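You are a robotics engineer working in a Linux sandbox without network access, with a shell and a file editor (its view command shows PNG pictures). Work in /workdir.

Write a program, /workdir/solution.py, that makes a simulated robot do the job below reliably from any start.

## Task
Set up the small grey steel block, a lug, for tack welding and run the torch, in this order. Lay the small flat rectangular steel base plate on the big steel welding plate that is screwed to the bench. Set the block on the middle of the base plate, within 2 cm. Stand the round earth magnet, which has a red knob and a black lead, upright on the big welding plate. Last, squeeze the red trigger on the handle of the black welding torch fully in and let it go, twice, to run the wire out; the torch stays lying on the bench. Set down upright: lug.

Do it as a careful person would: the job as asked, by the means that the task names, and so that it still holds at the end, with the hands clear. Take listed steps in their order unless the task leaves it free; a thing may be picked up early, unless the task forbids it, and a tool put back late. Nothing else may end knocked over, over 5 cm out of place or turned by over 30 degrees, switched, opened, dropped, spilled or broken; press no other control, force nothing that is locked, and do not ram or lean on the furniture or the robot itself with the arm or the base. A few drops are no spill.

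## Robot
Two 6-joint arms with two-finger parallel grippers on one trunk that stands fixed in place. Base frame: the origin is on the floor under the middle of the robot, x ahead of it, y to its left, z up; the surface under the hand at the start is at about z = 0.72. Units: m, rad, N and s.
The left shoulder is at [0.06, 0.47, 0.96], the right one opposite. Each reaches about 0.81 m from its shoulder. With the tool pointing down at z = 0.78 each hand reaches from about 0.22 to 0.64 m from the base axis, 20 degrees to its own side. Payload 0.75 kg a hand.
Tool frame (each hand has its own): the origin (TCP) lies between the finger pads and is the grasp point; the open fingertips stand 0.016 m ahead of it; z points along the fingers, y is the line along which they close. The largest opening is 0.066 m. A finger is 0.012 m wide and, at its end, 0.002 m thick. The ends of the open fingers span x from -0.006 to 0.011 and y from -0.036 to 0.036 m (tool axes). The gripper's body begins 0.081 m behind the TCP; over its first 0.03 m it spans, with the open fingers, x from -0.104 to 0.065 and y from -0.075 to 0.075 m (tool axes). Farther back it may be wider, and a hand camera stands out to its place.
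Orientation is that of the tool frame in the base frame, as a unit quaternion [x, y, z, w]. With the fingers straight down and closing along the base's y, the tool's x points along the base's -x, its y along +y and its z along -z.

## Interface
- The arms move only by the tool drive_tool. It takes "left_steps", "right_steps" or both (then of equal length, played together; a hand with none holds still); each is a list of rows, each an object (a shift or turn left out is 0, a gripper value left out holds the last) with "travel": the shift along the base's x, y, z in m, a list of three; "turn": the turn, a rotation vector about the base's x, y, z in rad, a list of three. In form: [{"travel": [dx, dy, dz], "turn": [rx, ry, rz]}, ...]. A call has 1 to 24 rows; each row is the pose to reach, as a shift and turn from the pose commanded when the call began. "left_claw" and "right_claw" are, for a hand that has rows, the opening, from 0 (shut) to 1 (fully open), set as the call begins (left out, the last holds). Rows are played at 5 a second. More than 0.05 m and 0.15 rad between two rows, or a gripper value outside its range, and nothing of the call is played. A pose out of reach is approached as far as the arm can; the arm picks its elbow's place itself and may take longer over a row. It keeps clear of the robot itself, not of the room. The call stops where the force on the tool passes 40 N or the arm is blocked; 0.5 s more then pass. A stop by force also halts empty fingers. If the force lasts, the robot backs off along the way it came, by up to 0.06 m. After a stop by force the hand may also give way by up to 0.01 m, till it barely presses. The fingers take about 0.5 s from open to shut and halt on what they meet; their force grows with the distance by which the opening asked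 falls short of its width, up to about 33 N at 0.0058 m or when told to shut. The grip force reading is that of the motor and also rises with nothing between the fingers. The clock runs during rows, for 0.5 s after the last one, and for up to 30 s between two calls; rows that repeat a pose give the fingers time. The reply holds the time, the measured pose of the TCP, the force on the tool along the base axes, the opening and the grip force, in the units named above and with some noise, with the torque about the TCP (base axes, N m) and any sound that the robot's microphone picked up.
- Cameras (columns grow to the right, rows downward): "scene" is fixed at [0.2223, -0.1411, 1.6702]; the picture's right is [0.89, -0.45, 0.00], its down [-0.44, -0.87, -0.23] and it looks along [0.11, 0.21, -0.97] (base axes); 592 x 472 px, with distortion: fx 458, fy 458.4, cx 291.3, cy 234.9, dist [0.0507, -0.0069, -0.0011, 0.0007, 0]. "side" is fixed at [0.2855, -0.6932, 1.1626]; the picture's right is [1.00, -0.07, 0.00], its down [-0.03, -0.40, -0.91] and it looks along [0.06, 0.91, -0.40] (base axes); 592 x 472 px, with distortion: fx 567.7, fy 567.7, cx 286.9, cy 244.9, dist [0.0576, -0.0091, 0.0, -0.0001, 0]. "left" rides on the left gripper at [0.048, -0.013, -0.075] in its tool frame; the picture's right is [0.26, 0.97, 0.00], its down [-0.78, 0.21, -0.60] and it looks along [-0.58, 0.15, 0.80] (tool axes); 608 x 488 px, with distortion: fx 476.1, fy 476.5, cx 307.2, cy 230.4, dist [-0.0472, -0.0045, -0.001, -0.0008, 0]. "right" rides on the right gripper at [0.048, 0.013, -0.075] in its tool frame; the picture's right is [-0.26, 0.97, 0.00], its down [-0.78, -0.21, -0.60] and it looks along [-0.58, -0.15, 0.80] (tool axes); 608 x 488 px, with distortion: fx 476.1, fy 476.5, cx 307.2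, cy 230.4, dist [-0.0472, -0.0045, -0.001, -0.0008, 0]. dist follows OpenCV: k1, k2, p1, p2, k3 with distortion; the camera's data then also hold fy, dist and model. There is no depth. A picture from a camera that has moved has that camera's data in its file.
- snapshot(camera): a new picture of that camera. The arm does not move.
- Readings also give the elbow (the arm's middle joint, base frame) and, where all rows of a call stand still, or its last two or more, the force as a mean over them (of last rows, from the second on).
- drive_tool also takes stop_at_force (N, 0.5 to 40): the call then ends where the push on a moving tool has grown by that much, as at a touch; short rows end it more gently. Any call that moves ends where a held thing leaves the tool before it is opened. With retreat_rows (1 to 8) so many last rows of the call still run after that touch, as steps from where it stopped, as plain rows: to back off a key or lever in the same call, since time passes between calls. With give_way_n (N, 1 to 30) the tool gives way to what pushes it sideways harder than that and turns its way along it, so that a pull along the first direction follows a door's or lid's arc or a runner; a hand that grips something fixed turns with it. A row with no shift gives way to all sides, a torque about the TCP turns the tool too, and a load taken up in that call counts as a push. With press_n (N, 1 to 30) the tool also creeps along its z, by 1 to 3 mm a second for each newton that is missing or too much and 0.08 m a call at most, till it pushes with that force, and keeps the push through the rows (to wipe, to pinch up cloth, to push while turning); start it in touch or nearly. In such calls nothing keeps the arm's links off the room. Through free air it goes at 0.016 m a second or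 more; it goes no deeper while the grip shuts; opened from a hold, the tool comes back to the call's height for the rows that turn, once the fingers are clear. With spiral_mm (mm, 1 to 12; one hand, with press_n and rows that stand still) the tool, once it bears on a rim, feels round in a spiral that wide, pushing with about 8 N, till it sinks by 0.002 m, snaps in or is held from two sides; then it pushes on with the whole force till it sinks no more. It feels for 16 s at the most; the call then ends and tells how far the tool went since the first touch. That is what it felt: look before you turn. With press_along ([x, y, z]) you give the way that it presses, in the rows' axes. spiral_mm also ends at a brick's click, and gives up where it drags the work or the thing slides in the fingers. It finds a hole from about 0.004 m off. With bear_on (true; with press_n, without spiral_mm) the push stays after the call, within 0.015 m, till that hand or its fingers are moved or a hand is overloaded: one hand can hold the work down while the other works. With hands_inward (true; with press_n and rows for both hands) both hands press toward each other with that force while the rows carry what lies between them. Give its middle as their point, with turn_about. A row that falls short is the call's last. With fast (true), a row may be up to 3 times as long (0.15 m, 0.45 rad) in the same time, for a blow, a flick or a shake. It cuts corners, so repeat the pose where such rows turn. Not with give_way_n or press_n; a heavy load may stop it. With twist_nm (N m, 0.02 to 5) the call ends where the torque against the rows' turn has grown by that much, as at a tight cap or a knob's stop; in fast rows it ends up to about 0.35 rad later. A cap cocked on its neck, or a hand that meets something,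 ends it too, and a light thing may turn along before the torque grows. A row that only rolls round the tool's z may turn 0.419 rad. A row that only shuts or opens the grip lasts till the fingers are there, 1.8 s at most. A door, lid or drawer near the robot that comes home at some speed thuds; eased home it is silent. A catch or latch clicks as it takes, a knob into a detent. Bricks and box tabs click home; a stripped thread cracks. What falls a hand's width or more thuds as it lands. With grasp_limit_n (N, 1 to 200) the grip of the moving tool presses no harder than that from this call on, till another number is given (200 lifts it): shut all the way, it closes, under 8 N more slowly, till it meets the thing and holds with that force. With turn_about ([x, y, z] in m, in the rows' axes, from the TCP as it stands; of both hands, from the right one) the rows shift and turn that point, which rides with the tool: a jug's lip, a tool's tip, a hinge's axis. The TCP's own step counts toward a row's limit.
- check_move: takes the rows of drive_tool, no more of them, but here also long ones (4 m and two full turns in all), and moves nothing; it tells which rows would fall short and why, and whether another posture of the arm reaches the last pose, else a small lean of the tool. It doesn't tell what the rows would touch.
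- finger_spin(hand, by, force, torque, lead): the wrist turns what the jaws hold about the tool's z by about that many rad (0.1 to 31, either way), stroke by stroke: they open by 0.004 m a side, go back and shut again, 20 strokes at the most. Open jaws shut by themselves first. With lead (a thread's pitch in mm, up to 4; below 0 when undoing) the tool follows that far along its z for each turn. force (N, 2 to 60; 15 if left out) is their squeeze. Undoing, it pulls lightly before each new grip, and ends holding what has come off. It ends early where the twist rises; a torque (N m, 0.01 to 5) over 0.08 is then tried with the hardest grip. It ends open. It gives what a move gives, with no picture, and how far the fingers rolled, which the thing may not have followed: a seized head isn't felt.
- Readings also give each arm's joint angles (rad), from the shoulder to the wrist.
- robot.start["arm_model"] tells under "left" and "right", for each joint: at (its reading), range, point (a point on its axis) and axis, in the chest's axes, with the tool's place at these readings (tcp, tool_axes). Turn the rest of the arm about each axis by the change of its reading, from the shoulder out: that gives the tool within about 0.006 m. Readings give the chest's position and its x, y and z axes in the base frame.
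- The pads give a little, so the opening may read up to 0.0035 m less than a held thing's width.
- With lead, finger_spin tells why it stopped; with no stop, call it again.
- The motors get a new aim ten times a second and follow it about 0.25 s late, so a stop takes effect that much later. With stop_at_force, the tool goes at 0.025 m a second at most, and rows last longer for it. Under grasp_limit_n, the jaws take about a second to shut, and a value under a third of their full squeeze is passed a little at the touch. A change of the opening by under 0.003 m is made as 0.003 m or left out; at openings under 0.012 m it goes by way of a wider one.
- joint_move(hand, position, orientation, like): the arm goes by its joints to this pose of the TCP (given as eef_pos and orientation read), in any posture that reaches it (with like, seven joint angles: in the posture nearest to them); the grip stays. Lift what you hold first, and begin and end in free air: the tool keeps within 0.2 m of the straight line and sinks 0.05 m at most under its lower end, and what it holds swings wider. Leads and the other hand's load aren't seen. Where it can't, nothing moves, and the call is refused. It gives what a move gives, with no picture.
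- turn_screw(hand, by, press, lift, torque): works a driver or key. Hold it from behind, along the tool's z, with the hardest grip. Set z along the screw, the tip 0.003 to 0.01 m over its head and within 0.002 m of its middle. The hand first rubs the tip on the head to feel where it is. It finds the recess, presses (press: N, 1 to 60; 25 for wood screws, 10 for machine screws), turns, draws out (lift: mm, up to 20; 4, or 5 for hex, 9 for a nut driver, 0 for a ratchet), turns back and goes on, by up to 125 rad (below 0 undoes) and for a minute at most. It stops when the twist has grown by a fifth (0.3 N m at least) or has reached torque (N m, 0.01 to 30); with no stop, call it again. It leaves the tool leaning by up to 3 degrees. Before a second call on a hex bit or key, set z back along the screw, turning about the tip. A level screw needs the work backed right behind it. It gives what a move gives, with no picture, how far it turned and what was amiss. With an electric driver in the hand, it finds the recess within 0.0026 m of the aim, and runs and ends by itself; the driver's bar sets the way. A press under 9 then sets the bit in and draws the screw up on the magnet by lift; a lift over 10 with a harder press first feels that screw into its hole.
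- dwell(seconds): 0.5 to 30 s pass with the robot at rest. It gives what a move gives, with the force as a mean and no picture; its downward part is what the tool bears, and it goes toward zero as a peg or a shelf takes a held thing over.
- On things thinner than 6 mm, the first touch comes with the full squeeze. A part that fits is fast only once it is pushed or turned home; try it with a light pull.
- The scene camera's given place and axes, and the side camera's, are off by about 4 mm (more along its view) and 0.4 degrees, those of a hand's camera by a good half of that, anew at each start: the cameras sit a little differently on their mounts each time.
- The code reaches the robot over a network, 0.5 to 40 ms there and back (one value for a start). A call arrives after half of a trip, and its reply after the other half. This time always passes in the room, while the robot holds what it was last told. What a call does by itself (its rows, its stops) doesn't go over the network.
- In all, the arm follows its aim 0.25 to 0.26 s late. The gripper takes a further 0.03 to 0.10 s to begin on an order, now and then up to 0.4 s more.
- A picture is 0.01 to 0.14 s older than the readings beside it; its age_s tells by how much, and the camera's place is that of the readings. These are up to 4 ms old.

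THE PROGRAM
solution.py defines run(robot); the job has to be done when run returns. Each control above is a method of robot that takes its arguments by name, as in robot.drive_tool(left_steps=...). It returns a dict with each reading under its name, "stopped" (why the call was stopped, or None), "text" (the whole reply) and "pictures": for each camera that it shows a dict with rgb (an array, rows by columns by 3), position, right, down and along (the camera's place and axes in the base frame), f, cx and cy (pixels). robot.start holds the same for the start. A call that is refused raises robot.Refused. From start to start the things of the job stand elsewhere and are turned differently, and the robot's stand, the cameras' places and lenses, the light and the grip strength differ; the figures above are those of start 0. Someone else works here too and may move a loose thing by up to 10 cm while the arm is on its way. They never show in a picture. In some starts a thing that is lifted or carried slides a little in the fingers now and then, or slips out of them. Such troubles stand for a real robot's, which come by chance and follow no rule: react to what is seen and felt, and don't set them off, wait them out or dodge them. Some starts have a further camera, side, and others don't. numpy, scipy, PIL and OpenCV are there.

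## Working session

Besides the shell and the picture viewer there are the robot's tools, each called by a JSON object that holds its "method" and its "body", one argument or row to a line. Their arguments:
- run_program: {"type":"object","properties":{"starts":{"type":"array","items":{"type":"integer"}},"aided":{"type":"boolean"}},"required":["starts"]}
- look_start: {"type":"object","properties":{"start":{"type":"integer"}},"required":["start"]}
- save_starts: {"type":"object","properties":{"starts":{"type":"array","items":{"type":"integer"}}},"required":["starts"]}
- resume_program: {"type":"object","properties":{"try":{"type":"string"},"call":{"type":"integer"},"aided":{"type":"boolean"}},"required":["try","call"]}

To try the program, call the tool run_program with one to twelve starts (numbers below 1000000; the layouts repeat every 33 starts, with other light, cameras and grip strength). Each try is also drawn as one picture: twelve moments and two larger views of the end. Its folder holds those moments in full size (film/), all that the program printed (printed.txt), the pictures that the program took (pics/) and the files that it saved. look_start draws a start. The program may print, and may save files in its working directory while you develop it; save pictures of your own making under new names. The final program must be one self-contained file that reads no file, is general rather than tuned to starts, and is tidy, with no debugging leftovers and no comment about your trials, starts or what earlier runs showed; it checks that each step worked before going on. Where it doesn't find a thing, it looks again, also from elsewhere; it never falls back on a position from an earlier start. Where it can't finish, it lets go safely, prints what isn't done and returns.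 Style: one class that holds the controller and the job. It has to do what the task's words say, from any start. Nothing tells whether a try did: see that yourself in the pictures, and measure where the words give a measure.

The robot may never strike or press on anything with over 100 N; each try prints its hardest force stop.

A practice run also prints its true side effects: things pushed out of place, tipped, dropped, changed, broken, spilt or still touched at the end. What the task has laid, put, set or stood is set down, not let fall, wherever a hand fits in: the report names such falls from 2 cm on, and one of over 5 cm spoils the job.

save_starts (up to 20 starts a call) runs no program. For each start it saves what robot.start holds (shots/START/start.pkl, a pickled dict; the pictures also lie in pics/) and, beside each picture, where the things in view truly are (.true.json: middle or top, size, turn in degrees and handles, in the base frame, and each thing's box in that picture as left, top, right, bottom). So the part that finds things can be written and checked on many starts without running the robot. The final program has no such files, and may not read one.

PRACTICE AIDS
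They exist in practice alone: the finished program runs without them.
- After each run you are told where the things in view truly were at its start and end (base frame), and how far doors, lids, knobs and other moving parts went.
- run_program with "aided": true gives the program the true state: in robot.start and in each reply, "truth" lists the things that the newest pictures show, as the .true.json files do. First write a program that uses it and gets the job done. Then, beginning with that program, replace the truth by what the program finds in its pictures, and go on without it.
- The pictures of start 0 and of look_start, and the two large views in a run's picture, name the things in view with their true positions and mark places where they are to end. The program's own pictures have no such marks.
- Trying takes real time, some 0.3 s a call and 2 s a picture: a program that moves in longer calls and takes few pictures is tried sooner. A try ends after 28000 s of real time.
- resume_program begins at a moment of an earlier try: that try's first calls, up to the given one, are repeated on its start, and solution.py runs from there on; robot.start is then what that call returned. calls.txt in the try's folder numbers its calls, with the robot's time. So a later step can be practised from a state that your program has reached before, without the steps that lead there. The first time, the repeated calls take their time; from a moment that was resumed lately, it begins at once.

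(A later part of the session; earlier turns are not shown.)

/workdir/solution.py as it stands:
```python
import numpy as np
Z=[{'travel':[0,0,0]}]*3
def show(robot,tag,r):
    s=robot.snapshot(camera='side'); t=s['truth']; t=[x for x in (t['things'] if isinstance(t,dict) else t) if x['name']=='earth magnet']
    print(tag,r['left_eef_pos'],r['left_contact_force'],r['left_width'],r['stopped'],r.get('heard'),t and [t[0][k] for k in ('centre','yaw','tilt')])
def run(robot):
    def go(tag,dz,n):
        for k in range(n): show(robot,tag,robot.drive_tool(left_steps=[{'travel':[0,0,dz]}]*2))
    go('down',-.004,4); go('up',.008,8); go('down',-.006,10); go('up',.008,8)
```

```bash
cd /workdir; cut -c1-150 runs/052_start247/printed.txt
```

```text
down [0.5611, 0.1406, 0.7704] [-14.5, 5.5, 12.8] 0.0313 None None [[0.566, 0.131, 0.757], -57.0, 5]
down [0.5626, 0.1396, 0.7685] [-11.1, 3.1, 10.6] 0.0313 None None [[0.569, 0.128, 0.755], -56.0, 0]
down [0.5633, 0.1394, 0.7683] [-14.2, 5.5, 14.9] 0.0313 None None [[0.57, 0.128, 0.755], -56.0, 0]
down [0.564, 0.1387, 0.768] [-15.1, 5.9, 17.6] 0.0313 None None [[0.571, 0.127, 0.755], -56.0, 0]
up [0.5639, 0.1386, 0.7681] [-5.4, 0.0, 8.5] 0.0313 None None [[0.571, 0.127, 0.755], -56.0, 0]
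up [0.5633, 0.1393, 0.7683] [7.1, -7.3, 1.3] 0.0313 None None [[0.57, 0.128, 0.755], -56.0, 0]
up [0.5617, 0.1405, 0.7685] [15.0, -10.9, -4.1] 0.0313 None None [[0.568, 0.129, 0.755], -56.0, 0]
up [0.5576, 0.1422, 0.7691] [16.6, -12.3, -6.9] 0.0313 None None [[0.564, 0.131, 0.755], -56.0, 1]
up [0.5551, 0.1435, 0.7695] [12.0, -9.5, -9.1] 0.0313 None None [[0.561, 0.133, 0.756], -56.0, 2]
up [0.5522, 0.1448, 0.7701] [14.3, -11.0, -12.5] 0.0313 None None [[0.558, 0.134, 0.756], -57.0, 3]
up [0.5519, 0.1451, 0.7787] [17.7, -13.4, -12.6] 0.0313 None None [[0.558, 0.134, 0.765], -57.0, 3]
up [0.55, 0.146, 0.7829] [2.3, -4.6, -12.2] 0.0313 None None [[0.556, 0.135, 0.768], -57.0, 4]
down [0.5516, 0.1456, 0.7836] [12.6, -9.0, -8.2] 0.0313 None None [[0.558, 0.135, 0.77], -56.0, 3]
down [0.5537, 0.1444, 0.7848] [5.0, -5.1, -4.0] 0.0313 None None [[0.56, 0.134, 0.771], -56.0, 3]
down [0.5558, 0.1434, 0.7858] [-0.8, -2.6, -1.1] 0.0313 None None [[0.562, 0.133, 0.772], -56.0, 2]
down [0.5572, 0.1429, 0.786] [-6.2, 1.5, 2.3] 0.0313 None None [[0.563, 0.132, 0.773], -56.0, 2]
down [0.5573, 0.1426, 0.7815] [-6.8, 0.2, 2.5] 0.0313 None None [[0.564, 0.132, 0.768], -56.0, 2]
down [0.5571, 0.1427, 0.7746] [-6.5, 0.7, 3.1] 0.0313 None None [[0.563, 0.132, 0.761], -56.0, 2]
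down [0.557, 0.1426, 0.7694] [-8.4, 1.5, 4.2] 0.0313 None None [[0.564, 0.132, 0.755], -57.0, 1]
down [0.5588, 0.1418, 0.769] [-14.4, 4.4, 8.2] 0.0313 None None [[0.565, 0.131, 0.755], -56.0, 1]
down [0.5611, 0.1406, 0.7685] [-13.7, 5.0, 11.7] 0.0313 None None [[0.567, 0.129, 0.755], -56.0, 0]
down [0.5627, 0.1396, 0.7682] [-9.5, 4.0, 13.2] 0.0313 None None [[0.569, 0.128, 0.755], -56.0, 0]
up [0.5626, 0.1395, 0.7683] [-6.8, 0.1, 6.9] 0.0313 None None [[0.569, 0.128, 0.755], -56.0, 0]
up [0.5615, 0.1404, 0.7686] [3.8, -3.5, -0.4] 0.0313 None None [[0.568, 0.129, 0.755], -56.0, 0]
up [0.5596, 0.1415, 0.7685] [16.4, -10.8, -5.6] 0.0313 None None [[0.566, 0.13, 0.755], -56.0, 0]
up [0.5562, 0.1434, 0.7694] [14.0, -9.8, -7.7] 0.0313 None None [[0.563, 0.132, 0.756], -56.0, 1]
up [0.5533, 0.1448, 0.7702] [18.5, -12.0, -12.0] 0.0313 None None [[0.559, 0.134, 0.756], -57.0, 2]
up [0.5513, 0.1457, 0.7722] [6.3, -5.6, -12.4] 0.0313 None None [[0.557, 0.135, 0.758], -57.0, 3]
up [0.551, 0.1457, 0.7787] [7.1, -5.7, -12.2] 0.0313 None None [[0.557, 0.135, 0.764], -57.0, 3]
up [0.5506, 0.1459, 0.7847] [2.6, -4.1, -12.6] 0.0313 None None [[0.557, 0.135, 0.771], -56.0, 4]
```

```bash
cd /workdir; cp runs/046_start247/solution.py solution.py; md5sum solution.py; ls dev; ls runs | tail -30; cd dev; diff old11/p3.py p3.py; wc -l p1.py p1b.py p2.py p3.py
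```

```text
664dc0067dfbffc581e646ebf151f113  solution.py
ba.py
ba2.py
ba_m.pkl
ba_out.pkl
common.py
dbg0.py
dbgc.py
dbgf.py
dbgm.py
dbgr.py
dbgt.py
e1.py
e10.py
e11.py
e12.py
e13.py
e2.py
e3.py
e4.py
e5.py
e51.py
e52.py
e53.py
e54.py
e55.py
e56.py
e57.py
e59.py
e6.py
e7.py
e8.py
e9.py
ed.py
ex1.py
ex2.py
ex3.py
ex4.py
ex5.py
ex_base.py
ex_self.py
exp0.py
fing.pkl
fing.py
grip.py
gt.py
jt.py
jt2.py
jt3.py
jt4.py
kin.py
l1.py
l2.py
lint.py
lv.py
map0.npy
mont.py
old
old10
old11
old2
old3
old4
old5
old6
old7
old8
old9
ov.py
ov2.py
p1.py
p1b.py
p2.py
p3.py
sb.sh
sc.py
st2.py
stack.py
summ.py
summ2.py
t1.py
t10.py
t11.py
t12.py
t13.py
t14.py
t15.py
t16.py
t17.py
t18.py
t19.py
t2.py
t20.py
t21.py
t22.py
t23.py
t24.py
t25.py
t26.py
t27.py
t28.py
t29.py
t3.py
t30.py
t31.py
t32.py
t33.py
t34.out
t34.py
t35.pkl
t35.py
t36.py
t37.py
t38.py
t39.py
t4.py
t40.py
t41.py
t42.py
t43.py
t44.py
t45.py
t46.py
t5.py
t50.py
t51.py
t54.py
t58.py
t59.py
t6.py
t7.py
t8.py
t9.py
tr.py
043_start234
043_start235
043_start236
043_start237
043_start238
043_start239
043_start240
043_start241
043_start242
043_start243
044_start235
045_start235
046_start245
046_start246
046_start247
046_start248
046_start249
046_start250
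046_start251
046_start252
046_start253
046_start254
046_start268
046_start277
047_start247
048_start247
049_start247
050_start247
051_start247
052_start247
509c509
<         if kind == LUG:
---
>         elif kind == LUG:
510a511,512
>         elif on_steel(goal):
>             self.press_flat(hand)
511a514,519
> 
>     def press_flat(self, hand):
>         """Press the magnet onto the welding plate; tilted by its lead, it would not cling."""
>         with contextlib.suppress(Setback):
>             self.drive(hand, [raised(self.pose(hand), -0.03)], touching=True, stride=0.006)
>             self.drive(hand, [self.pose(hand)], touching=True)
  380 p1.py
   84 p1b.py
  337 p2.py
  771 p3.py
 1572 total
```

```bash
cd /workdir/dev; cat old11/p3.py | head -520
```

```text
# ---------------------------------------------------------------- the job

GRIP_WIDTHS = {BASE_PLATE: (0.0555, 0.0615), MAGNET: (0.027, 0.041)}
NAMES = {TORCH_HANDLE: "torch", MAGNET: "earth magnet", BASE_PLATE: "base plate", LUG: "lug"}
STEPS = {BASE_PLATE: "laying the base plate on the welding plate",
         LUG: "setting the lug on the middle of the base plate",
         MAGNET: "standing the earth magnet on the welding plate",
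         TORCH_HANDLE: "squeezing the torch's trigger twice"}
ROUNDS = 20   # of looking and acting, before the job is given up


class Setback(Exception):
    """A move or a grasp went wrong; the job lets go, looks again and tries anew."""


class Job:
    """Drives the arms, watches the bench and works through the steps."""

    def __init__(self, robot):
        self.robot, self.reading = robot, robot.start
        self.arms = {}
        for hand in HANDS:
            place, axes = self.read_pose(hand)
            view = make_view(robot.start["pictures"][hand])
            mount = (axes.T @ (view.pos - place), axes.T @ view.rot)
            self.arms[hand] = SimpleNamespace(
                joints=joint_angles(hand, place, axes), side=np.zeros(6), lead=np.zeros(6),
                stickiness=0.044, tilt=np.eye(3), rise=0.0, drift=np.zeros(5), given_mount=mount,
                mount=mount, mount_share=0.6, parked=False, at_work=False, carrying=None)
        self.plate = self.torch_home = None
        self.laid = np.zeros(3)   # where the base plate was last set down
        self.things, self.last_seen = {}, {}
        self.lug_tops, self.lug_up = [], UP   # how the lug's top looks, and where it points
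        self.done = set()
        self.squeezes, self.slides = 0, {MAGNET: 0, TORCH_HANDLE: 0}
        self.attempt = None   # the hand at work and the pose that it is making for
        self.failures = []    # the attempts that ended in a setback

    # ---- moving

    def read_pose(self, hand):
        return (np.array(self.reading[f"{hand}_eef_pos"]),
                Rotation.from_quat(self.reading[f"{hand}_orientation"]).as_matrix())

    def true_pose(self, hand):
        """The reading, less the errors of height and tilt that the hand's camera has shown."""
        place, axes = self.read_pose(hand)
        return place + self.arms[hand].rise * UP, self.arms[hand].tilt @ axes

    def pose(self, hand):
        return pose_of(*self.true_pose(hand))

    def aim(self, hand):
        """The pose that the hand strives for: its own in free air, a deeper one in touch."""
        arm = self.arms[hand]
        place, axes = tool_pose(hand, arm.joints)
        return pose_of(place + arm.rise * UP, arm.tilt @ axes)

    def width(self, hand):
        return self.reading[f"{hand}_width"]

    def play(self, hand, rows, **options):
        """One call of drive_tool; the last row is repeated so that the arm comes to rest."""
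        steps = [{"travel": list(map(float, travel)), "turn": list(map(float, turn))}
                 for travel, turn in rows + rows[-1:]]
        try:
            self.reading = self.robot.drive_tool(**{f"{hand}_steps": steps}, **options)
            trouble = self.reading["stopped"]
        except self.robot.Refused as refusal:
            trouble = f"was refused a move: {refusal}"
        if trouble:
            arm = self.arms[hand]
            arm.joints = joint_angles(hand, *self.read_pose(hand))
            arm.side, arm.lead, arm.at_work = np.zeros(6), np.zeros(6), True
            raise Setback(f"the {hand} hand {trouble}")

    def orders_for(self, hand, path, bend):
        """The joint angles to order along a path, offset for sag and friction.

        A joint that rests is eased first, so that it offsets the friction of the one that moves.
        """
        arm = self.arms[hand]

        def order():
            sag, lag = soft_joints(arm.joints, arm.stickiness)
            return arm.joints - sag + arm.lead * lag

        orders = [order()]
        for target in joint_angles(hand, path[:, :3] - arm.rise * UP, arm.tilt.T @ tool_axes(path)):
            for q, alone in in_turns(arm.joints, target, bend):
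                change = q - arm.joints
                arm.side = np.clip(arm.side + change / 0.002, -1, 1)
                lead = arm.side.copy()
                if alone:
                    resting = LIFT + ELBOW - alone
                    arm.lead[resting] = lead[resting] = 0.7 * arm.side[alone]
                    orders.append(order())
                arm.joints, arm.lead = q, lead
                travel, turn = np.linalg.norm(step_between(hand, orders[-1], order()), axis=1)
                count = 1 + int(max(travel / 0.045, turn / 0.14,
                                    abs(change[ELBOW]) / (0.03 * max(q[ELBOW], 0.6) ** 2)))
                orders += list(np.linspace(orders[-1], order(), count + 1)[1:])
                orders += [order()] * bool(alone)
        return orders

    def drive(self, hand, stops, touching=False, sliding=False, stride=0.03):
        """Go through these stops, and learn the shoulder's friction from short, free moves.

        In free air the next move starts from the reading, so that errors do not add up;
        in touch it starts from the aim, so that the push stays. A slide keeps its height.
        """
        arm = self.arms[hand]
        arm.parked = False
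        first, first_side = arm.joints, arm.side
        path = path_through(hand, [self.aim(hand), *stops], stride)
        orders = self.orders_for(hand, path, None if sliding else min(3 * stride, 0.05))
        for begin in range(0, len(orders) - 1, 23):
            self.play(hand, [step_between(hand, orders[begin], order)
                             for order in orders[begin + 1:begin + 24]])
        if not (touching or sliding):
            last, arm.joints = arm.joints, joint_angles(hand, *self.read_pose(hand))
            if arm.carrying is None and np.abs(last - first).max() < 0.2:
                lag = ((last - arm.joints) * (arm.side - first_side))[LIFT]
                arm.stickiness = np.clip(arm.stickiness + 0.25 * lag, 0.025, 0.06)

    def move(self, hand, goal, within=np.inf, stride=0.02):
        """Go straight to a pose in free air, and correct until it is met within a distance."""
        places = []
        for _ in range(3):
            self.drive(hand, [goal], stride=stride)
            places.append(self.pose(hand)[:3])
            miss = np.linalg.norm(places[-1] - goal[:3])
            if miss < within:
                return
        if miss > max(0.006, np.linalg.norm(places[-1] - places[-2])):
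            raise Setback(f"something is in the way of the {hand} hand")

    def travel(self, hand, goal):
        """Take the empty hand to a pose, over whatever is in the way; the other one is parked."""
        for other in HANDS:
            if other != hand:
                self.park(other)
        self.arms[hand].drift = np.zeros(5)
        self.drive(hand, best_route(hand, self.aim(hand), goal, self.obstacles()))

    def park(self, hand):
        """Fold an arm over the platform, where it hides nothing of the bench."""
        arm = self.arms[hand]
        if not arm.parked:
            arm.tilt, arm.rise = np.eye(3), 0.0
            self.drive(hand, best_route(hand, self.aim(hand), PARKED[hand], self.obstacles()))
            arm.parked = True

    def set_fingers(self, hand, opening):
        """Open (1) or shut (0) the fingers, and give them time; returns their width."""
        self.play(hand, [(np.zeros(3), np.zeros(3))] * 3, **{f"{hand}_claw": opening})
        return self.width(hand)

    def touch_down(self, hand, goal):
        """Lower the hand to a pose, and on until something bears it or a magnet snaps on."""
        try:
            self.drive(hand, [raised(goal, 0.008)], touching=True, stride=0.008)
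            for _ in range(14):
                before = self.pose(hand)[2]
                self.drive(hand, [raised(self.aim(hand), -0.005)], touching=True)
                height = self.pose(hand)[2]
                push = before - self.aim(hand)[2]
                if before - height < 0.002 and push > (0.005 if height < goal[2] + 0.01 else 0.025):
                    return
        except Setback:
            if self.pose(hand)[2] < goal[2] + 0.02:
                return
            raise
        raise Setback("nothing was there to bear the hand")

    def let_go(self, hand):
        """Ease off the push, open the fingers and draw them back."""
        arm = self.arms[hand]
        holding, arm.carrying = arm.carrying is not None, None
        if holding:
            self.drive(hand, [raised(self.aim(hand), 0.002)], touching=True)
        self.set_fingers(hand, 1.0)
        here = self.pose(hand)
        self.move(hand, here + 0.06 * way_up(hand, here - arm.drift, self.fixtures()), stride=0.012)
        arm.at_work = False

    def put_down(self, hand):
        """Set a held thing down on the free bench below it, or at the nearer end of its way."""
        ends = self.arms[hand].carrying
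        for count in range(3):
            here = self.pose(hand)
            goal = raised(here, ends[0][2] - here[2])
            room = distance_to(self.obstacles() + [extent(self.plate)], np.r_[here[:2], BENCH_Z])
            try:
                if count < 2 and room < 0.06:
                    goal = min(ends, key=lambda end: np.linalg.norm(end[:2] - here[:2]))
                    if np.linalg.norm(goal[:2] - here[:2]) > 0.02:
                        self.drive(hand, [raised(goal, max(here[2] - goal[2], 0.035))])
                self.touch_down(hand, goal)
                return
            except Setback as setback:
                print(f"Setback: {setback}.")

    def withdraw(self):
        """Set down whatever a hand still holds, take the hands off the work and park them."""
        for hand, arm in self.arms.items():
            if arm.carrying is not None and self.width(hand) > 0.01:
                self.put_down(hand)
            if arm.at_work:
                self.let_go(hand)
        for hand in HANDS:
            self.park(hand)

    def fixtures(self):
        return [(thing_at((0, 0), 0, 0, None), PLATFORM)] + [
            (self.plate, box) for box in FIXTURES if self.plate is not None]

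    def obstacles(self, without=None):
        boxes = self.fixtures()
        for kind, thing in self.things.items():
            shape = TORCH if kind == TORCH_HANDLE else [extent(thing)[1]]
            boxes += [(thing, box) for box in shape if kind != without]
        return boxes

    def room(self, kind, gap):
        """What a grasp of this thing has to keep clear of; the big plate's rim counts mildly."""
        rim = thing_at(self.plate.foot, BENCH_Z - 0.006, self.plate.yaw, WELDING_PLATE)
        return SimpleNamespace(obstacles=self.obstacles(kind) + [extent(rim)], gap=gap,
                               failures=self.failures)

    # ---- looking

    def look(self, camera):
        """A new view; a hand's camera is placed by where it sees its own fingertips."""
        view = make_view(self.robot.snapshot(camera=camera)["pictures"][camera])
        if camera not in HANDS:
            return view
        arm, shut = self.arms[camera], (OPENING - self.width(camera)) / 2
        if shut < 0.0005:
            view.pos, view.rot = arm.given_mount
            fingers = [("dark", FINGER_OUTLINE * [1, side, 1]) for side in (-1, 1)]
            change, share = fit_camera(view, fingers, view.pos, np.repeat([0.003, 0.004], 3),
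                                       (32, 16, 8, 4, 2.5), closed=False)
            if share > arm.mount_share:
                fitted = moved_view(view, view.pos, change)
                arm.mount, arm.mount_share = (fitted.pos, fitted.rot), share
        view.pos, view.rot = arm.mount
        for side in (-1, 1):
            hide(view, (np.vstack([FINGER_OUTLINE, FINGER_ROOT]) - [0, shut, 0]) * [1, side, 1], 5)
        place, axes = self.true_pose(camera)
        view.pos, view.rot = place + axes @ view.pos, axes @ view.rot
        return view

    def sight(self, hand, thing, radius):
        """Find a thing again with the hand's camera, and learn how far off the hand's reading is.

        Returns the thing in that hand's own reckoning, or None.
        """
        arm, view, pivot = self.arms[hand], self.look(hand), self.true_pose(hand)[0]
        seen = closer_look(view, thing, pivot, radius)
        if seen is None:
            return None
        thing, turn, rise = seen
        arm.tilt, arm.rise = turn @ arm.tilt, arm.rise + rise
        if thing.size == LUG:
            error = np.r_[rise * UP, Rotation.from_matrix(turn).as_rotvec()]
            self.note_top(mottling(moved_view(view, pivot, error), thing))
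        return thing

    def note_top(self, pattern):
        """Learn the lug's top from the first looks, to tell it from its underside after a fall."""
        if len(self.lug_tops) < 2:
            self.lug_tops.append(pattern)
        likeness = max(top @ way for top in self.lug_tops for way in (pattern, pattern[::-1]))
        in_doubt = self.failures or self.lug_up[2] < 0.9
        self.lug_up = -UP if in_doubt and likeness < 0.4 else UP

    def expect(self, hand, thing, radius):
        """The same, for a thing that has to be there, and as it was.

        The arm's drift keeps count of how far its reckoning lies from that of the plan.
        """
        seen = self.sight(hand, thing, radius)
        if seen is None or seen.size != thing.size or abs(wrap(seen.yaw - thing.yaw)) > 0.5:
            raise Setback("the hand does not see the thing as it was")
        self.arms[hand].drift[:3] += seen.foot - thing.foot
        return seen

    def visits(self, spot, distance, count):
        """Hold a hand's camera over a spot, each time from another side; yields that hand."""
        poses = np.stack(np.broadcast_arrays(*spot, YAWS[:, None], LEANS), -1)
        poses = backed(poses, distance, 0.4 * distance)
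        costs = np.array([awkwardness(hand, poses, self.obstacles()) + 3 * (LEANS + 0.2) ** 2
                          + np.abs(joint_angles(hand, poses[..., :3], tool_axes(poses))
                                   - arm.joints).sum(-1) / 20 for hand, arm in self.arms.items()])
        costs += 0.4 * np.sin(YAWS * len(self.failures))[:, None]   # new sides after a setback
        for _ in range(count if np.isfinite(costs.min()) else 0):
            hand, yaw, lean = np.unravel_index(costs.argmin(), costs.shape)
            costs += 2 * np.maximum(np.cos(YAWS - YAWS[yaw]), 0)[:, None]
            self.travel(HANDS[hand], poses[yaw, lean])
            yield HANDS[hand]

    def inspect(self, thing):
        """A thing as a hand sees it from close by, or None if it is not there.

        A lug by the base plate is measured from that plate, which cancels the hand's own error.
        """
        base, found = self.things.get(BASE_PLATE), None
        beside = shows_by_lines(thing) and np.linalg.norm(thing.foot - base.foot) < 0.11
        for hand in self.visits(thing.foot, 0.115, 2):
            mark = self.sight(hand, base, 0.04) if beside else None
            error = mark.foot - base.foot if mark else np.zeros(3)
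            guess = thing_at(thing.foot + error, thing.foot[2], thing.yaw, thing.size)
            seen = self.sight(hand, guess, 0.07)
            if seen and (not shows_by_lines(seen) or lies_over(self.plate, seen.foot, 0.008)):
                found = seen
                found.foot -= error
                if mark or not beside:
                    break
        if found and beside:
            found.foot[2] = PLATE_Z + lies_over(base, found.foot) * BASE_PLATE[2]
        return found

    def credit(self, kind, thing, from_afar):
        """What the job's course so far adds to the score of a place where a thing seems to be."""
        doubts = sum(np.linalg.norm(pose[:2] - thing.foot[:2]) < 0.02 for _, pose in self.failures)
        credit = -0.1 * (thing.size != kind) - 0.05 * min(doubts, 2) * from_afar
        if self.lies_aslant(thing) or mimics_corner(self.plate, thing):   # only a fall leaves it so
            credit -= 0.15 if self.failures and kind not in self.done else 1
        if kind == BASE_PLATE:
            credit += 0.15 * np.exp(-np.sum((thing.foot - self.laid) ** 2) / 0.025 ** 2)
        return credit

    def identify(self, kind, view, spot=None):
        """A thing's likeliest place in a fixed camera's view, or in a hand's view of a spot."""
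        known = self.obstacles()
        if kind in (BASE_PLATE, LUG):
            for frame, box in known:
                hide(view, to_base(frame, corners(*box)), 2 if spot is None else 25)
        centre, radius = ((0.42, 0), 0.55) if spot is None else (spot, 0.25)
        levels = (BENCH_Z,) if kind == LUG else (BENCH_Z, PLATE_Z)
        sizes = LUGS if kind == LUG and self.failures else (kind,)
        found = [(score + self.credit(kind, thing, spot is None), thing)
                 for size, level in itertools.product(sizes, levels)
                 for score, thing in find_things(view, size, level, centre, radius)
                 if fits_level(self.plate, thing) and thing.foot[0] > PLATFORM[0][1]
                 and distance_to(known, thing.foot + 0.02 * UP) > 0.005]
        return likeliest(found, 0.58 if kind == BASE_PLATE else 0.5)

    def fixed_view(self, camera):
        view = self.look(camera)
        hide(view, corners(*PLATFORM), 2)
        return view

    def further_views(self, near):
        """The side camera's view, then the hands' from over the bench, each with its spot."""
        if "side" in self.robot.start["pictures"]:
            yield self.fixed_view("side"), None
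        for spot in nearest_first(LOOKOUTS, near):
            for hand in self.visits(spot, 0.28, 1):
                yield self.look(hand), spot

    def guesses(self, kind):
        """Places at which to look for a thing that the scene camera does not show."""
        last = self.last_seen.get(kind)
        near = last.foot if last else MIDDLE
        elsewhere = (self.identify(kind, view, spot) for view, spot in self.further_views(near))
        on_plate = []
        if kind == LUG:
            spots = np.vstack([self.things[BASE_PLATE].foot, to_base(self.plate, PLATE_SPOTS)])
            on_plate = [thing_at(spot, PLATE_Z, 0, LUG) for spot in nearest_first(spots, near)
                        if lies_over(self.plate, spot)]
        return itertools.chain(*(([last], on_plate, elsewhere) if last else (elsewhere, on_plate)))

    def locate(self, kind, scene):
        """Find a thing. The scene camera's word will do, save for a lug that has been handled."""
        thing, last = self.identify(kind, scene), self.last_seen.get(kind)
        if thing and not (kind == LUG and (self.failures or last and on_steel(last))):
            return thing
        for guess in filter(None, itertools.chain([thing], self.guesses(kind))):
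            thing = self.inspect(guess)
            if thing:
                return thing
        raise Setback(f"the {NAMES[kind]} is nowhere to be seen")

    def survey(self):
        """Find the welding plate, once, and all things anew."""
        scene = self.fixed_view("scene")
        if self.plate is None:
            views = itertools.chain([(scene, None)], self.further_views(MIDDLE))
            self.plate = next(filter(None, (find_welding_plate(view) for view, _ in views)), None)
        if self.plate is None:
            raise Setback("the welding plate is nowhere to be seen")
        self.last_seen.update(self.things)
        self.things = {}
        for kind in NAMES:
            self.things[kind] = self.locate(kind, scene)
        self.torch_home = self.torch_home or self.things[TORCH_HANDLE]

    # ---- handling

    def approach(self, hand, thing, turn, lean, shift=np.zeros(3)):
        """Bring the open fingers just over a thing, by sight; returns the pose on it."""
        def grasp():
            return grasp_pose(thing.size, to_base(thing, shift), thing.yaw + turn, lean)

        self.attempt = hand, grasp()
        self.travel(hand, backed(grasp(), 0.085, 0.025))
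        thing = self.expect(hand, thing, 0.045)
        clear = 0.016 if thing.size == BASE_PLATE else 0.03
        self.arms[hand].at_work = True
        self.move(hand, backed(grasp(), clear + 0.012))
        for _ in range(4):
            thing = self.expect(hand, thing, 0.0)
            self.move(hand, backed(grasp(), clear), 0.003, stride=0.008)
            miss = (self.pose(hand) - grasp())[:3] @ tool_axes(grasp())
            if abs(miss[1]) < (0.0008 if thing.size == BASE_PLATE else 0.002):
                break
        return grasp()

    def approach_knob(self, hand, thing, turn, lean):
        """The same for the magnet, from above: a hand that met its stiff lead would shove it off.

        Close by, the lead may hide the knob; then the look before has to do.
        """
        def grasp():
            return grasp_pose(MAGNET, thing.foot, thing.yaw + turn, lean)

        self.attempt = hand, grasp()
        way = way_up(hand, grasp(), self.fixtures())
        self.travel(hand, vantage(hand, grasp(), self.obstacles()))
        thing = self.expect(hand, thing, 0.045)
        self.arms[hand].at_work = True
        self.move(hand, grasp() + 0.06 * way, 0.008)
        for height in (0.022, 0.006):
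            self.move(hand, grasp() + height * way, 0.005, stride=0.008)
            thing = self.sight(hand, thing, 0.0) or thing
        return grasp()

    def straddle(self, hand, grasp):
        """Lower the fingertips to the bench on both sides of the base plate, which barely fits."""
        aim, across = grasp, np.r_[tool_axes(grasp)[:, 1], 0, 0]
        for _ in range(3):
            self.drive(hand, [raised(aim, -0.003)], touching=True, stride=0.006)
            miss = self.pose(hand) - grasp
            if miss[2] < 0.007:
                return
            aim = aim - 0.5 * (miss @ across) * across
            self.move(hand, backed(aim, 0.016), 0.003, stride=0.008)
        raise Setback("a fingertip keeps landing on the base plate")

    def pick(self, hand, thing, turn, lean):
        """Take hold of a thing and check the grip by its width; returns the hand's pose."""
        approach = self.approach_knob if thing.size == MAGNET else self.approach
        grasp = approach(hand, thing, turn, lean)
        if thing.size == BASE_PLATE:
            self.straddle(hand, grasp)
        else:
            self.move(hand, grasp, 0.0035, stride=0.005)
        across = thing.size[1] if abs(np.cos(turn)) > 0.7 else thing.size[0]
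        least, most = GRIP_WIDTHS.get(thing.size, (across - 0.0045, across + 0.002))
        if not least < self.set_fingers(hand, 0.0) < most:
            raise Setback(f"the fingers shut to {self.width(hand)} m")
        return self.pose(hand)

    def take_bearings(self, hand, place):
        """Look at the base plate from over the pose in which the lug is to be set on it.

        Returns that pose in the hand's own reckoning, with the hand's tilt and rise there.
        """
        arm, base = self.arms[hand], self.things[BASE_PLATE]
        self.attempt = hand, place
        self.travel(hand, vantage(hand, place, self.obstacles()))
        seen = self.expect(hand, base, 0.04)
        return place + np.r_[seen.foot - base.foot, 0, 0], arm.tilt, arm.rise

    def transfer(self, kind, plan):
        """Take a thing, carry it low and set it down as planned."""
        thing, goal, hand, arm = self.things[kind], plan.goal, plan.hand, self.arms[plan.hand]
        start = grasp_pose(thing.size, thing.foot, thing.yaw + plan.turn, plan.lean)
        end = place = grasp_pose(goal.size, goal.foot, goal.yaw + plan.turn, plan.last_lean)
        underside = to_base(thing, top_face(thing.size) * [1, 1, 0])
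        load = np.c_[(underside - start[:3]) @ tool_axes(start), np.zeros(4)]
        obstacles = higher_than(max(thing.foot[2], goal.foot[2]), self.obstacles(kind))
        up, across, _ = best_route(hand, start, end, obstacles, load)
        bearings = self.take_bearings(hand, end) if kind == LUG and on_steel(goal) else None

        taken = self.pick(hand, thing, plan.turn, plan.lean)
        arm.carrying, self.attempt = [taken], (hand, start)
        lost = min(self.width(hand), 0.032 if kind == MAGNET else 1) - 0.005
        if kind == MAGNET and not self.bears_weight(hand):
            self.draw_in(hand, taken)
            return
        self.move(hand, taken + up - start, 0.008, stride=0.01)
        if bearings:
            place, arm.tilt, arm.rise = bearings
        arm.carrying, self.attempt = [taken, place], (hand, end)
        if self.width(hand) > lost:
            self.drive(hand, [raised(place, across[2] - end[2])], stride=0.02)
            self.move(hand, raised(place, 0.026), 0.012 if kind == MAGNET else 0.005)
        if self.width(hand) < lost:
            raise Setback(f"the {NAMES[kind]} has slipped from the fingers")
        self.touch_down(hand, place)
        self.things[kind] = goal
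        if kind == BASE_PLATE:
            self.laid = goal.foot
        if kind == LUG:
            self.lug_up = tool_axes(end) @ tool_axes(start).T @ self.lug_up
        self.let_go(hand)

    def bears_weight(self, hand):
        """Try to lift what the hand holds; at full stretch the arm may be too weak for it."""
        arm, taken = self.arms[hand], self.pose(hand)
        with contextlib.suppress(Setback):
            self.drive(hand, [raised(taken, 0.028)], touching=True, stride=0.01)
        if self.pose(hand)[2] < taken[2] + 0.004:
            return False
        arm.joints = joint_angles(hand, *self.read_pose(hand))
```

```bash
cd /workdir/dev; cat old11/p3.py | sed -n '520,780p'
```

```text
        arm.joints = joint_angles(hand, *self.read_pose(hand))
        return True

    def end_slide(self, hand):
        """Ease off the pull on a thing that has been slid, and let go."""
        self.drive(hand, [self.pose(hand)], sliding=True)
        self.arms[hand].carrying = None
        self.let_go(hand)

    def draw_in(self, hand, taken):
        """Slide the magnet over free bench toward the shoulder, to lift it from there."""
        foot, shoulder = self.things[MAGNET].foot, SHOULDER[hand]
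        shifts = circles((0.02, 0), (0.04, 0), (0.06, 0))
        ways = foot + np.linspace(0.5, 1, 3)[:, None, None] * shifts
        gaps = distance_to(self.obstacles(MAGNET) + [extent(self.plate)], ways).min(0)
        costs = np.linalg.norm(foot + shifts - shoulder, axis=1) + 5 * np.maximum(0.035 - gaps, 0)
        self.drive(hand, [taken, taken + np.r_[shifts[costs.argmin()], 0, 0]],
                   sliding=True, stride=0.004)
        self.end_slide(hand)

    def slide_magnet(self, room):
        """Slide the magnet in from the welding plate's rim, where it clings too hard to be lifted.

        Only the waist has the strength to spare, so the way is an arc round the shoulder.
        """
        thing, options = self.things[MAGNET], []
        for hand, swing in itertools.product(HANDS, np.linspace(-0.11, 0.11, 12)):
            turns = bearing_of(hand, thing.foot) + YAWS[::18] - thing.yaw
            end = SHOULDER[hand] + about(2, swing) @ (thing.foot - SHOULDER[hand])
            costs = (grasp_costs(hand, MAGNET, thing.foot, thing.yaw + turns, room)[0]
                     + grasp_costs(hand, MAGNET, end, thing.yaw + turns + swing, room)[0]
                     + 600 * np.maximum(self.overhang(end) + 0.015, 0).sum() + 10 * abs(swing))
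            turn, lean = np.unravel_index(costs.argmin(), costs.shape)
            if distance_to(higher_than(PLATE_Z, room.obstacles), end) > 0.035:
                options.append((costs.min(), hand, swing, turns[turn], LEANS[lean]))
        cost, hand, swing, turn, lean = min(options, default=[np.inf] * 5)
        if np.isinf(cost):
            return False
        self.slides[MAGNET] += 1
        taken = self.pick(hand, thing, turn, lean)
        pull, way = 0.02, np.sign(swing)
        for _ in range(40):
            gone = way * (bearing_of(hand, self.pose(hand)) - bearing_of(hand, taken))
            if gone > abs(swing):
                break
            pull = min(pull + 0.02, gone + 0.105)   # a steady pull, short of the force stop
            self.drive(hand, [swung(hand, taken, way * pull)], sliding=True, stride=0.006)
        self.end_slide(hand)
        return True

    def drag(self, feet, prices, limit, room):
        """Slide the base plate, with the fingertips on its top, to the best of these feet.

        This is for when taking hold of it where it lies would cost much more, namely `limit`.
        A plate that lies aslant would mislead the hand's camera, so the scene camera has to do.
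        """
        thing = self.things[BASE_PLATE]
        gaps = distance_to(higher_than(thing.foot[2], room.obstacles),
                           np.linspace(thing.foot, feet, 5)[1:])
        prices = (np.minimum(prices[:, round(thing.yaw / YAWS[1]) % len(YAWS)], 20)
                  + 30 * np.linalg.norm(feet - thing.foot, axis=1)
                  + 200 * np.maximum(0.045 - gaps, 0).sum(0))
        shift = feet[prices.argmin()] - thing.foot
        ends = thing.foot + BASE_PLATE[2] * UP + [0 * shift, shift]
        costs = np.array([grasp_costs(hand, BASE_PLATE, ends, YAWS, room).sum(0) for hand in HANDS])
        if np.isinf(costs.min()) or prices.min() + 5 > limit:
            return False
        hand, yaw, lean = np.unravel_index(costs.argmin(), costs.shape)
        hand, yaw, lean = HANDS[hand], YAWS[yaw], LEANS[lean]
        press = grasp_pose(BASE_PLATE, ends[0], yaw, lean)
        self.attempt = hand, press
        self.travel(hand, backed(press, 0.075, 0.02))
        by_sight = not self.lies_aslant(thing)
        if by_sight:
            thing = self.expect(hand, thing, 0.04)
            press = grasp_pose(BASE_PLATE, thing.foot + BASE_PLATE[2] * UP, yaw, lean)
        self.arms[hand].at_work = True
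        self.move(hand, backed(press, 0.025))
        if by_sight:
            self.expect(hand, thing, 0.0)
        self.set_fingers(hand, 0.35)
        self.touch_down(hand, press)
        pushed = self.aim(hand)
        pushed[2] = self.pose(hand)[2] - 0.012
        self.drive(hand, [pushed, pushed + np.r_[shift, 0, 0]], sliding=True, stride=0.008)
        self.move(hand, raised(self.pose(hand), 0.03))
        self.let_go(hand)
        return True

    # ---- the steps

    def stages(self, kind):
        """The free places on the bench from which a thing may be taken on, and their costs."""
        thing = self.things[kind]
        free = distance_to(self.obstacles(kind) + [extent(self.plate)], STAGES) - thing.size[0] / 2
        stages, free = STAGES[free > 0.02], free[free > 0.02]
        costs = (1.5 + 2 * np.linalg.norm(stages - thing.foot, axis=1)
                 + 40 * np.maximum(0.045 - free, 0))
        if kind == MAGNET:   # on this side of the torch, its lead would sweep the torch along
            beyond = -to_local(self.things[TORCH_HANDLE], stages)[:, 1]
            costs += 50 * np.maximum(beyond, 0)
        return stages, costs

    def goals(self, kind):
        """The feet at which a thing may be set down, and how unwelcome each is."""
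        if kind == LUG:
            return to_base(self.things[BASE_PLATE], [[0, 0, BASE_PLATE[2]]]), np.zeros(1)
        if kind == BASE_PLATE:
            spots = corners(np.linspace(-0.11, 0.04, 6), np.linspace(-0.07, 0.05, 5), (0.012,))
            prices = 4 * np.abs(spots[:, 0] + 0.08) + 3 * spots[:, 1]
        else:
            spots = corners(np.linspace(-0.09, 0.12, 8), np.linspace(-0.1, 0.08, 7), (0.012,))
            prices = 4 * (0.12 - spots[:, 0]) + 3 * (spots[:, 0] < 0.02)
        feet = to_base(self.plate, spots)
        if on_steel(self.things[kind]):
            prices = 20 * np.linalg.norm(feet - self.things[kind].foot, axis=1)
        free = distance_to(self.obstacles(kind), feet) > 0.07
        return feet[free], prices[free]

    def bring(self, kind, room):
        """Move a thing to its place, or to a stage on the bench from which it can get there."""
        thing = self.things[kind]
        if kind == MAGNET and on_steel(thing):
            return self.slide_magnet(room)
        tip = tipping(thing, self.lug_up) if kind == LUG else None
        feet, prices = self.stages(kind) if tip else self.goals(kind)
        prices = np.tile(prices[:, None], len(YAWS))
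        if self.lies_aslant(thing):
            spots = thing.foot + circles((0.07, 0), (0.1, 0)) - WELDING_PLATE[2] * UP
            spots = spots[distance_to([extent(self.plate)], spots) > 0.07]
            onward = onward_costs(kind, spots, feet, prices, room, tip)
            return self.drag(spots, onward, np.inf, room)
        plan = best_transfer(thing, feet, prices, room, tip)
        if plan.cost > 3:
            stages, detour = self.stages(kind)
            onward = onward_costs(thing.size, stages, feet, prices, room, tip) + detour[:, None]
            plan = min(plan, best_transfer(thing, stages, onward, room), key=lambda p: p.cost)
            if not on_steel(thing):
                feet, prices = stages, onward
            if kind == BASE_PLATE and self.drag(feet, prices, plan.cost, room):
                return True
        if np.isinf(plan.cost):
            return False
        self.transfer(kind, plan)
        return True

    def slide_torch_back(self, room):
        """If the earth lead has swept the torch along, slide it back by the rear of its handle."""
        torch, home, rear = self.things[TORCH_HANDLE], self.torch_home, np.array([0.06, 0, 0])
        if np.linalg.norm(torch.foot - home.foot) < 0.04 or self.slides[TORCH_HANDLE] >= 2:
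            return False
        costs = np.array([sum(grasp_costs(hand, TORCH_HANDLE, to_base(end, rear),
                                          np.array([end.yaw + np.pi]), room)[0, 0]
                              for end in (torch, home)) for hand in HANDS])
        if np.isinf(costs.min()):
            return False
        hand, lean = np.unravel_index(costs.argmin(), costs.shape)
        hand, lean = HANDS[hand], LEANS[lean]
        start, goal = (grasp_pose(TORCH_HANDLE, to_base(end, rear), end.yaw + np.pi, lean)
                       for end in (torch, home))
        self.slides[TORCH_HANDLE] += 1
        grasp = self.approach(hand, torch, np.pi, lean, rear)
        self.move(hand, grasp, 0.003, stride=0.008)
        if not 0.024 < self.set_fingers(hand, 0.0) < 0.04:
            raise Setback(f"the fingers shut to {self.width(hand)} m")
        self.drive(hand, [grasp + wrap(goal - start)], sliding=True, stride=0.008)
        self.end_slide(hand)
        return True

    def run_wire(self, room):
        """Squeeze the trigger against the handle until it has been fully in twice."""
        if self.slide_torch_back(room):
            return True
        torch = self.things[TORCH_HANDLE]
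        shifts = corners((0, -0.015, 0.015), (0, -0.007), (0,))
        costs = np.array([grasp_costs(hand, TORCH_HANDLE, to_base(torch, shifts),
                                      torch.yaw + YAWS[::18], room) for hand in HANDS])
        costs += 30 * np.abs(shifts).sum(1)[:, None, None]
        if np.isinf(costs.min()):
            return False
        hand, shift, turn, lean = np.unravel_index(costs.argmin(), costs.shape)
        hand = HANDS[hand]
        self.move(hand, self.approach(hand, torch, turn * np.pi, LEANS[lean], shifts[shift]),
                  0.002, stride=0.008)
        while self.squeezes < 2:
            width = self.set_fingers(hand, 0.0)
            if "click" not in str(self.reading.get("heard")) and not 0.031 < width < 0.0395:
                raise Setback(f"the trigger did not go in; the fingers shut to {width} m")
            self.squeezes += 1
            self.set_fingers(hand, 1.0)
        self.let_go(hand)
        return True

    def do_step(self, kind):
        """Work on a step with as wide a gap to the obstacles as lets a hand get at the thing."""
        for gap in GAPS:
            room = self.room(kind, gap)
            if self.run_wire(room) if kind == TORCH_HANDLE else self.bring(kind, room):
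                return
        raise Setback(f"no hand can get at the {NAMES[kind]}")

    def overhang(self, foot):
        """How far a foot lies outside the inner part of the welding plate, along and across it."""
        return np.abs(to_local(self.plate, foot)[:2] + 0.01) - [0.15, 0.11]

    def lies_aslant(self, thing):
        """Whether this is the base plate, half on the welding plate and half on the bench."""
        return (thing.size == BASE_PLATE and on_steel(thing)
                and not lies_over(self.plate, thing.foot, 0.004))

    def is_done(self, kind):
        """Whether this thing's step holds; one that held before is judged less strictly."""
        thing, slack = self.things[kind], 0.007 * (kind in self.done)
        if kind == TORCH_HANDLE:
            return self.squeezes >= 2
        if kind == LUG:
            off_middle = np.linalg.norm((thing.foot - self.things[BASE_PLATE].foot)[:2])
            upright = tipping(thing, self.lug_up) is None
            return upright and on_steel(thing) and off_middle < 0.012 + slack
        if kind == MAGNET and self.slides[MAGNET] >= 4:   # it will not go farther in
            return on_steel(thing)
        return self.overhang(thing.foot).max() < slack

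    def work(self):
        """Look, do the first step that does not hold yet, and so on until all of them hold."""
        for count in range(ROUNDS + 3):
            try:
                self.withdraw()
                if len(self.done) == len(STEPS) or count >= ROUNDS:
                    break
                self.attempt = None
                self.survey()
                self.done = {kind for kind in STEPS if self.is_done(kind)}
                if len(self.done) < len(STEPS):
                    self.do_step(next(kind for kind in STEPS if kind not in self.done))
            except Setback as setback:
                print(f"Setback: {setback}.")
                self.failures.append(self.attempt or (None, np.zeros(5)))
        left = [step for kind, step in STEPS.items() if kind not in self.done]
        print(f"Not done: {'; '.join(left)}." if left else "The job is done.")


def run(robot):
    Job(robot).work()
```

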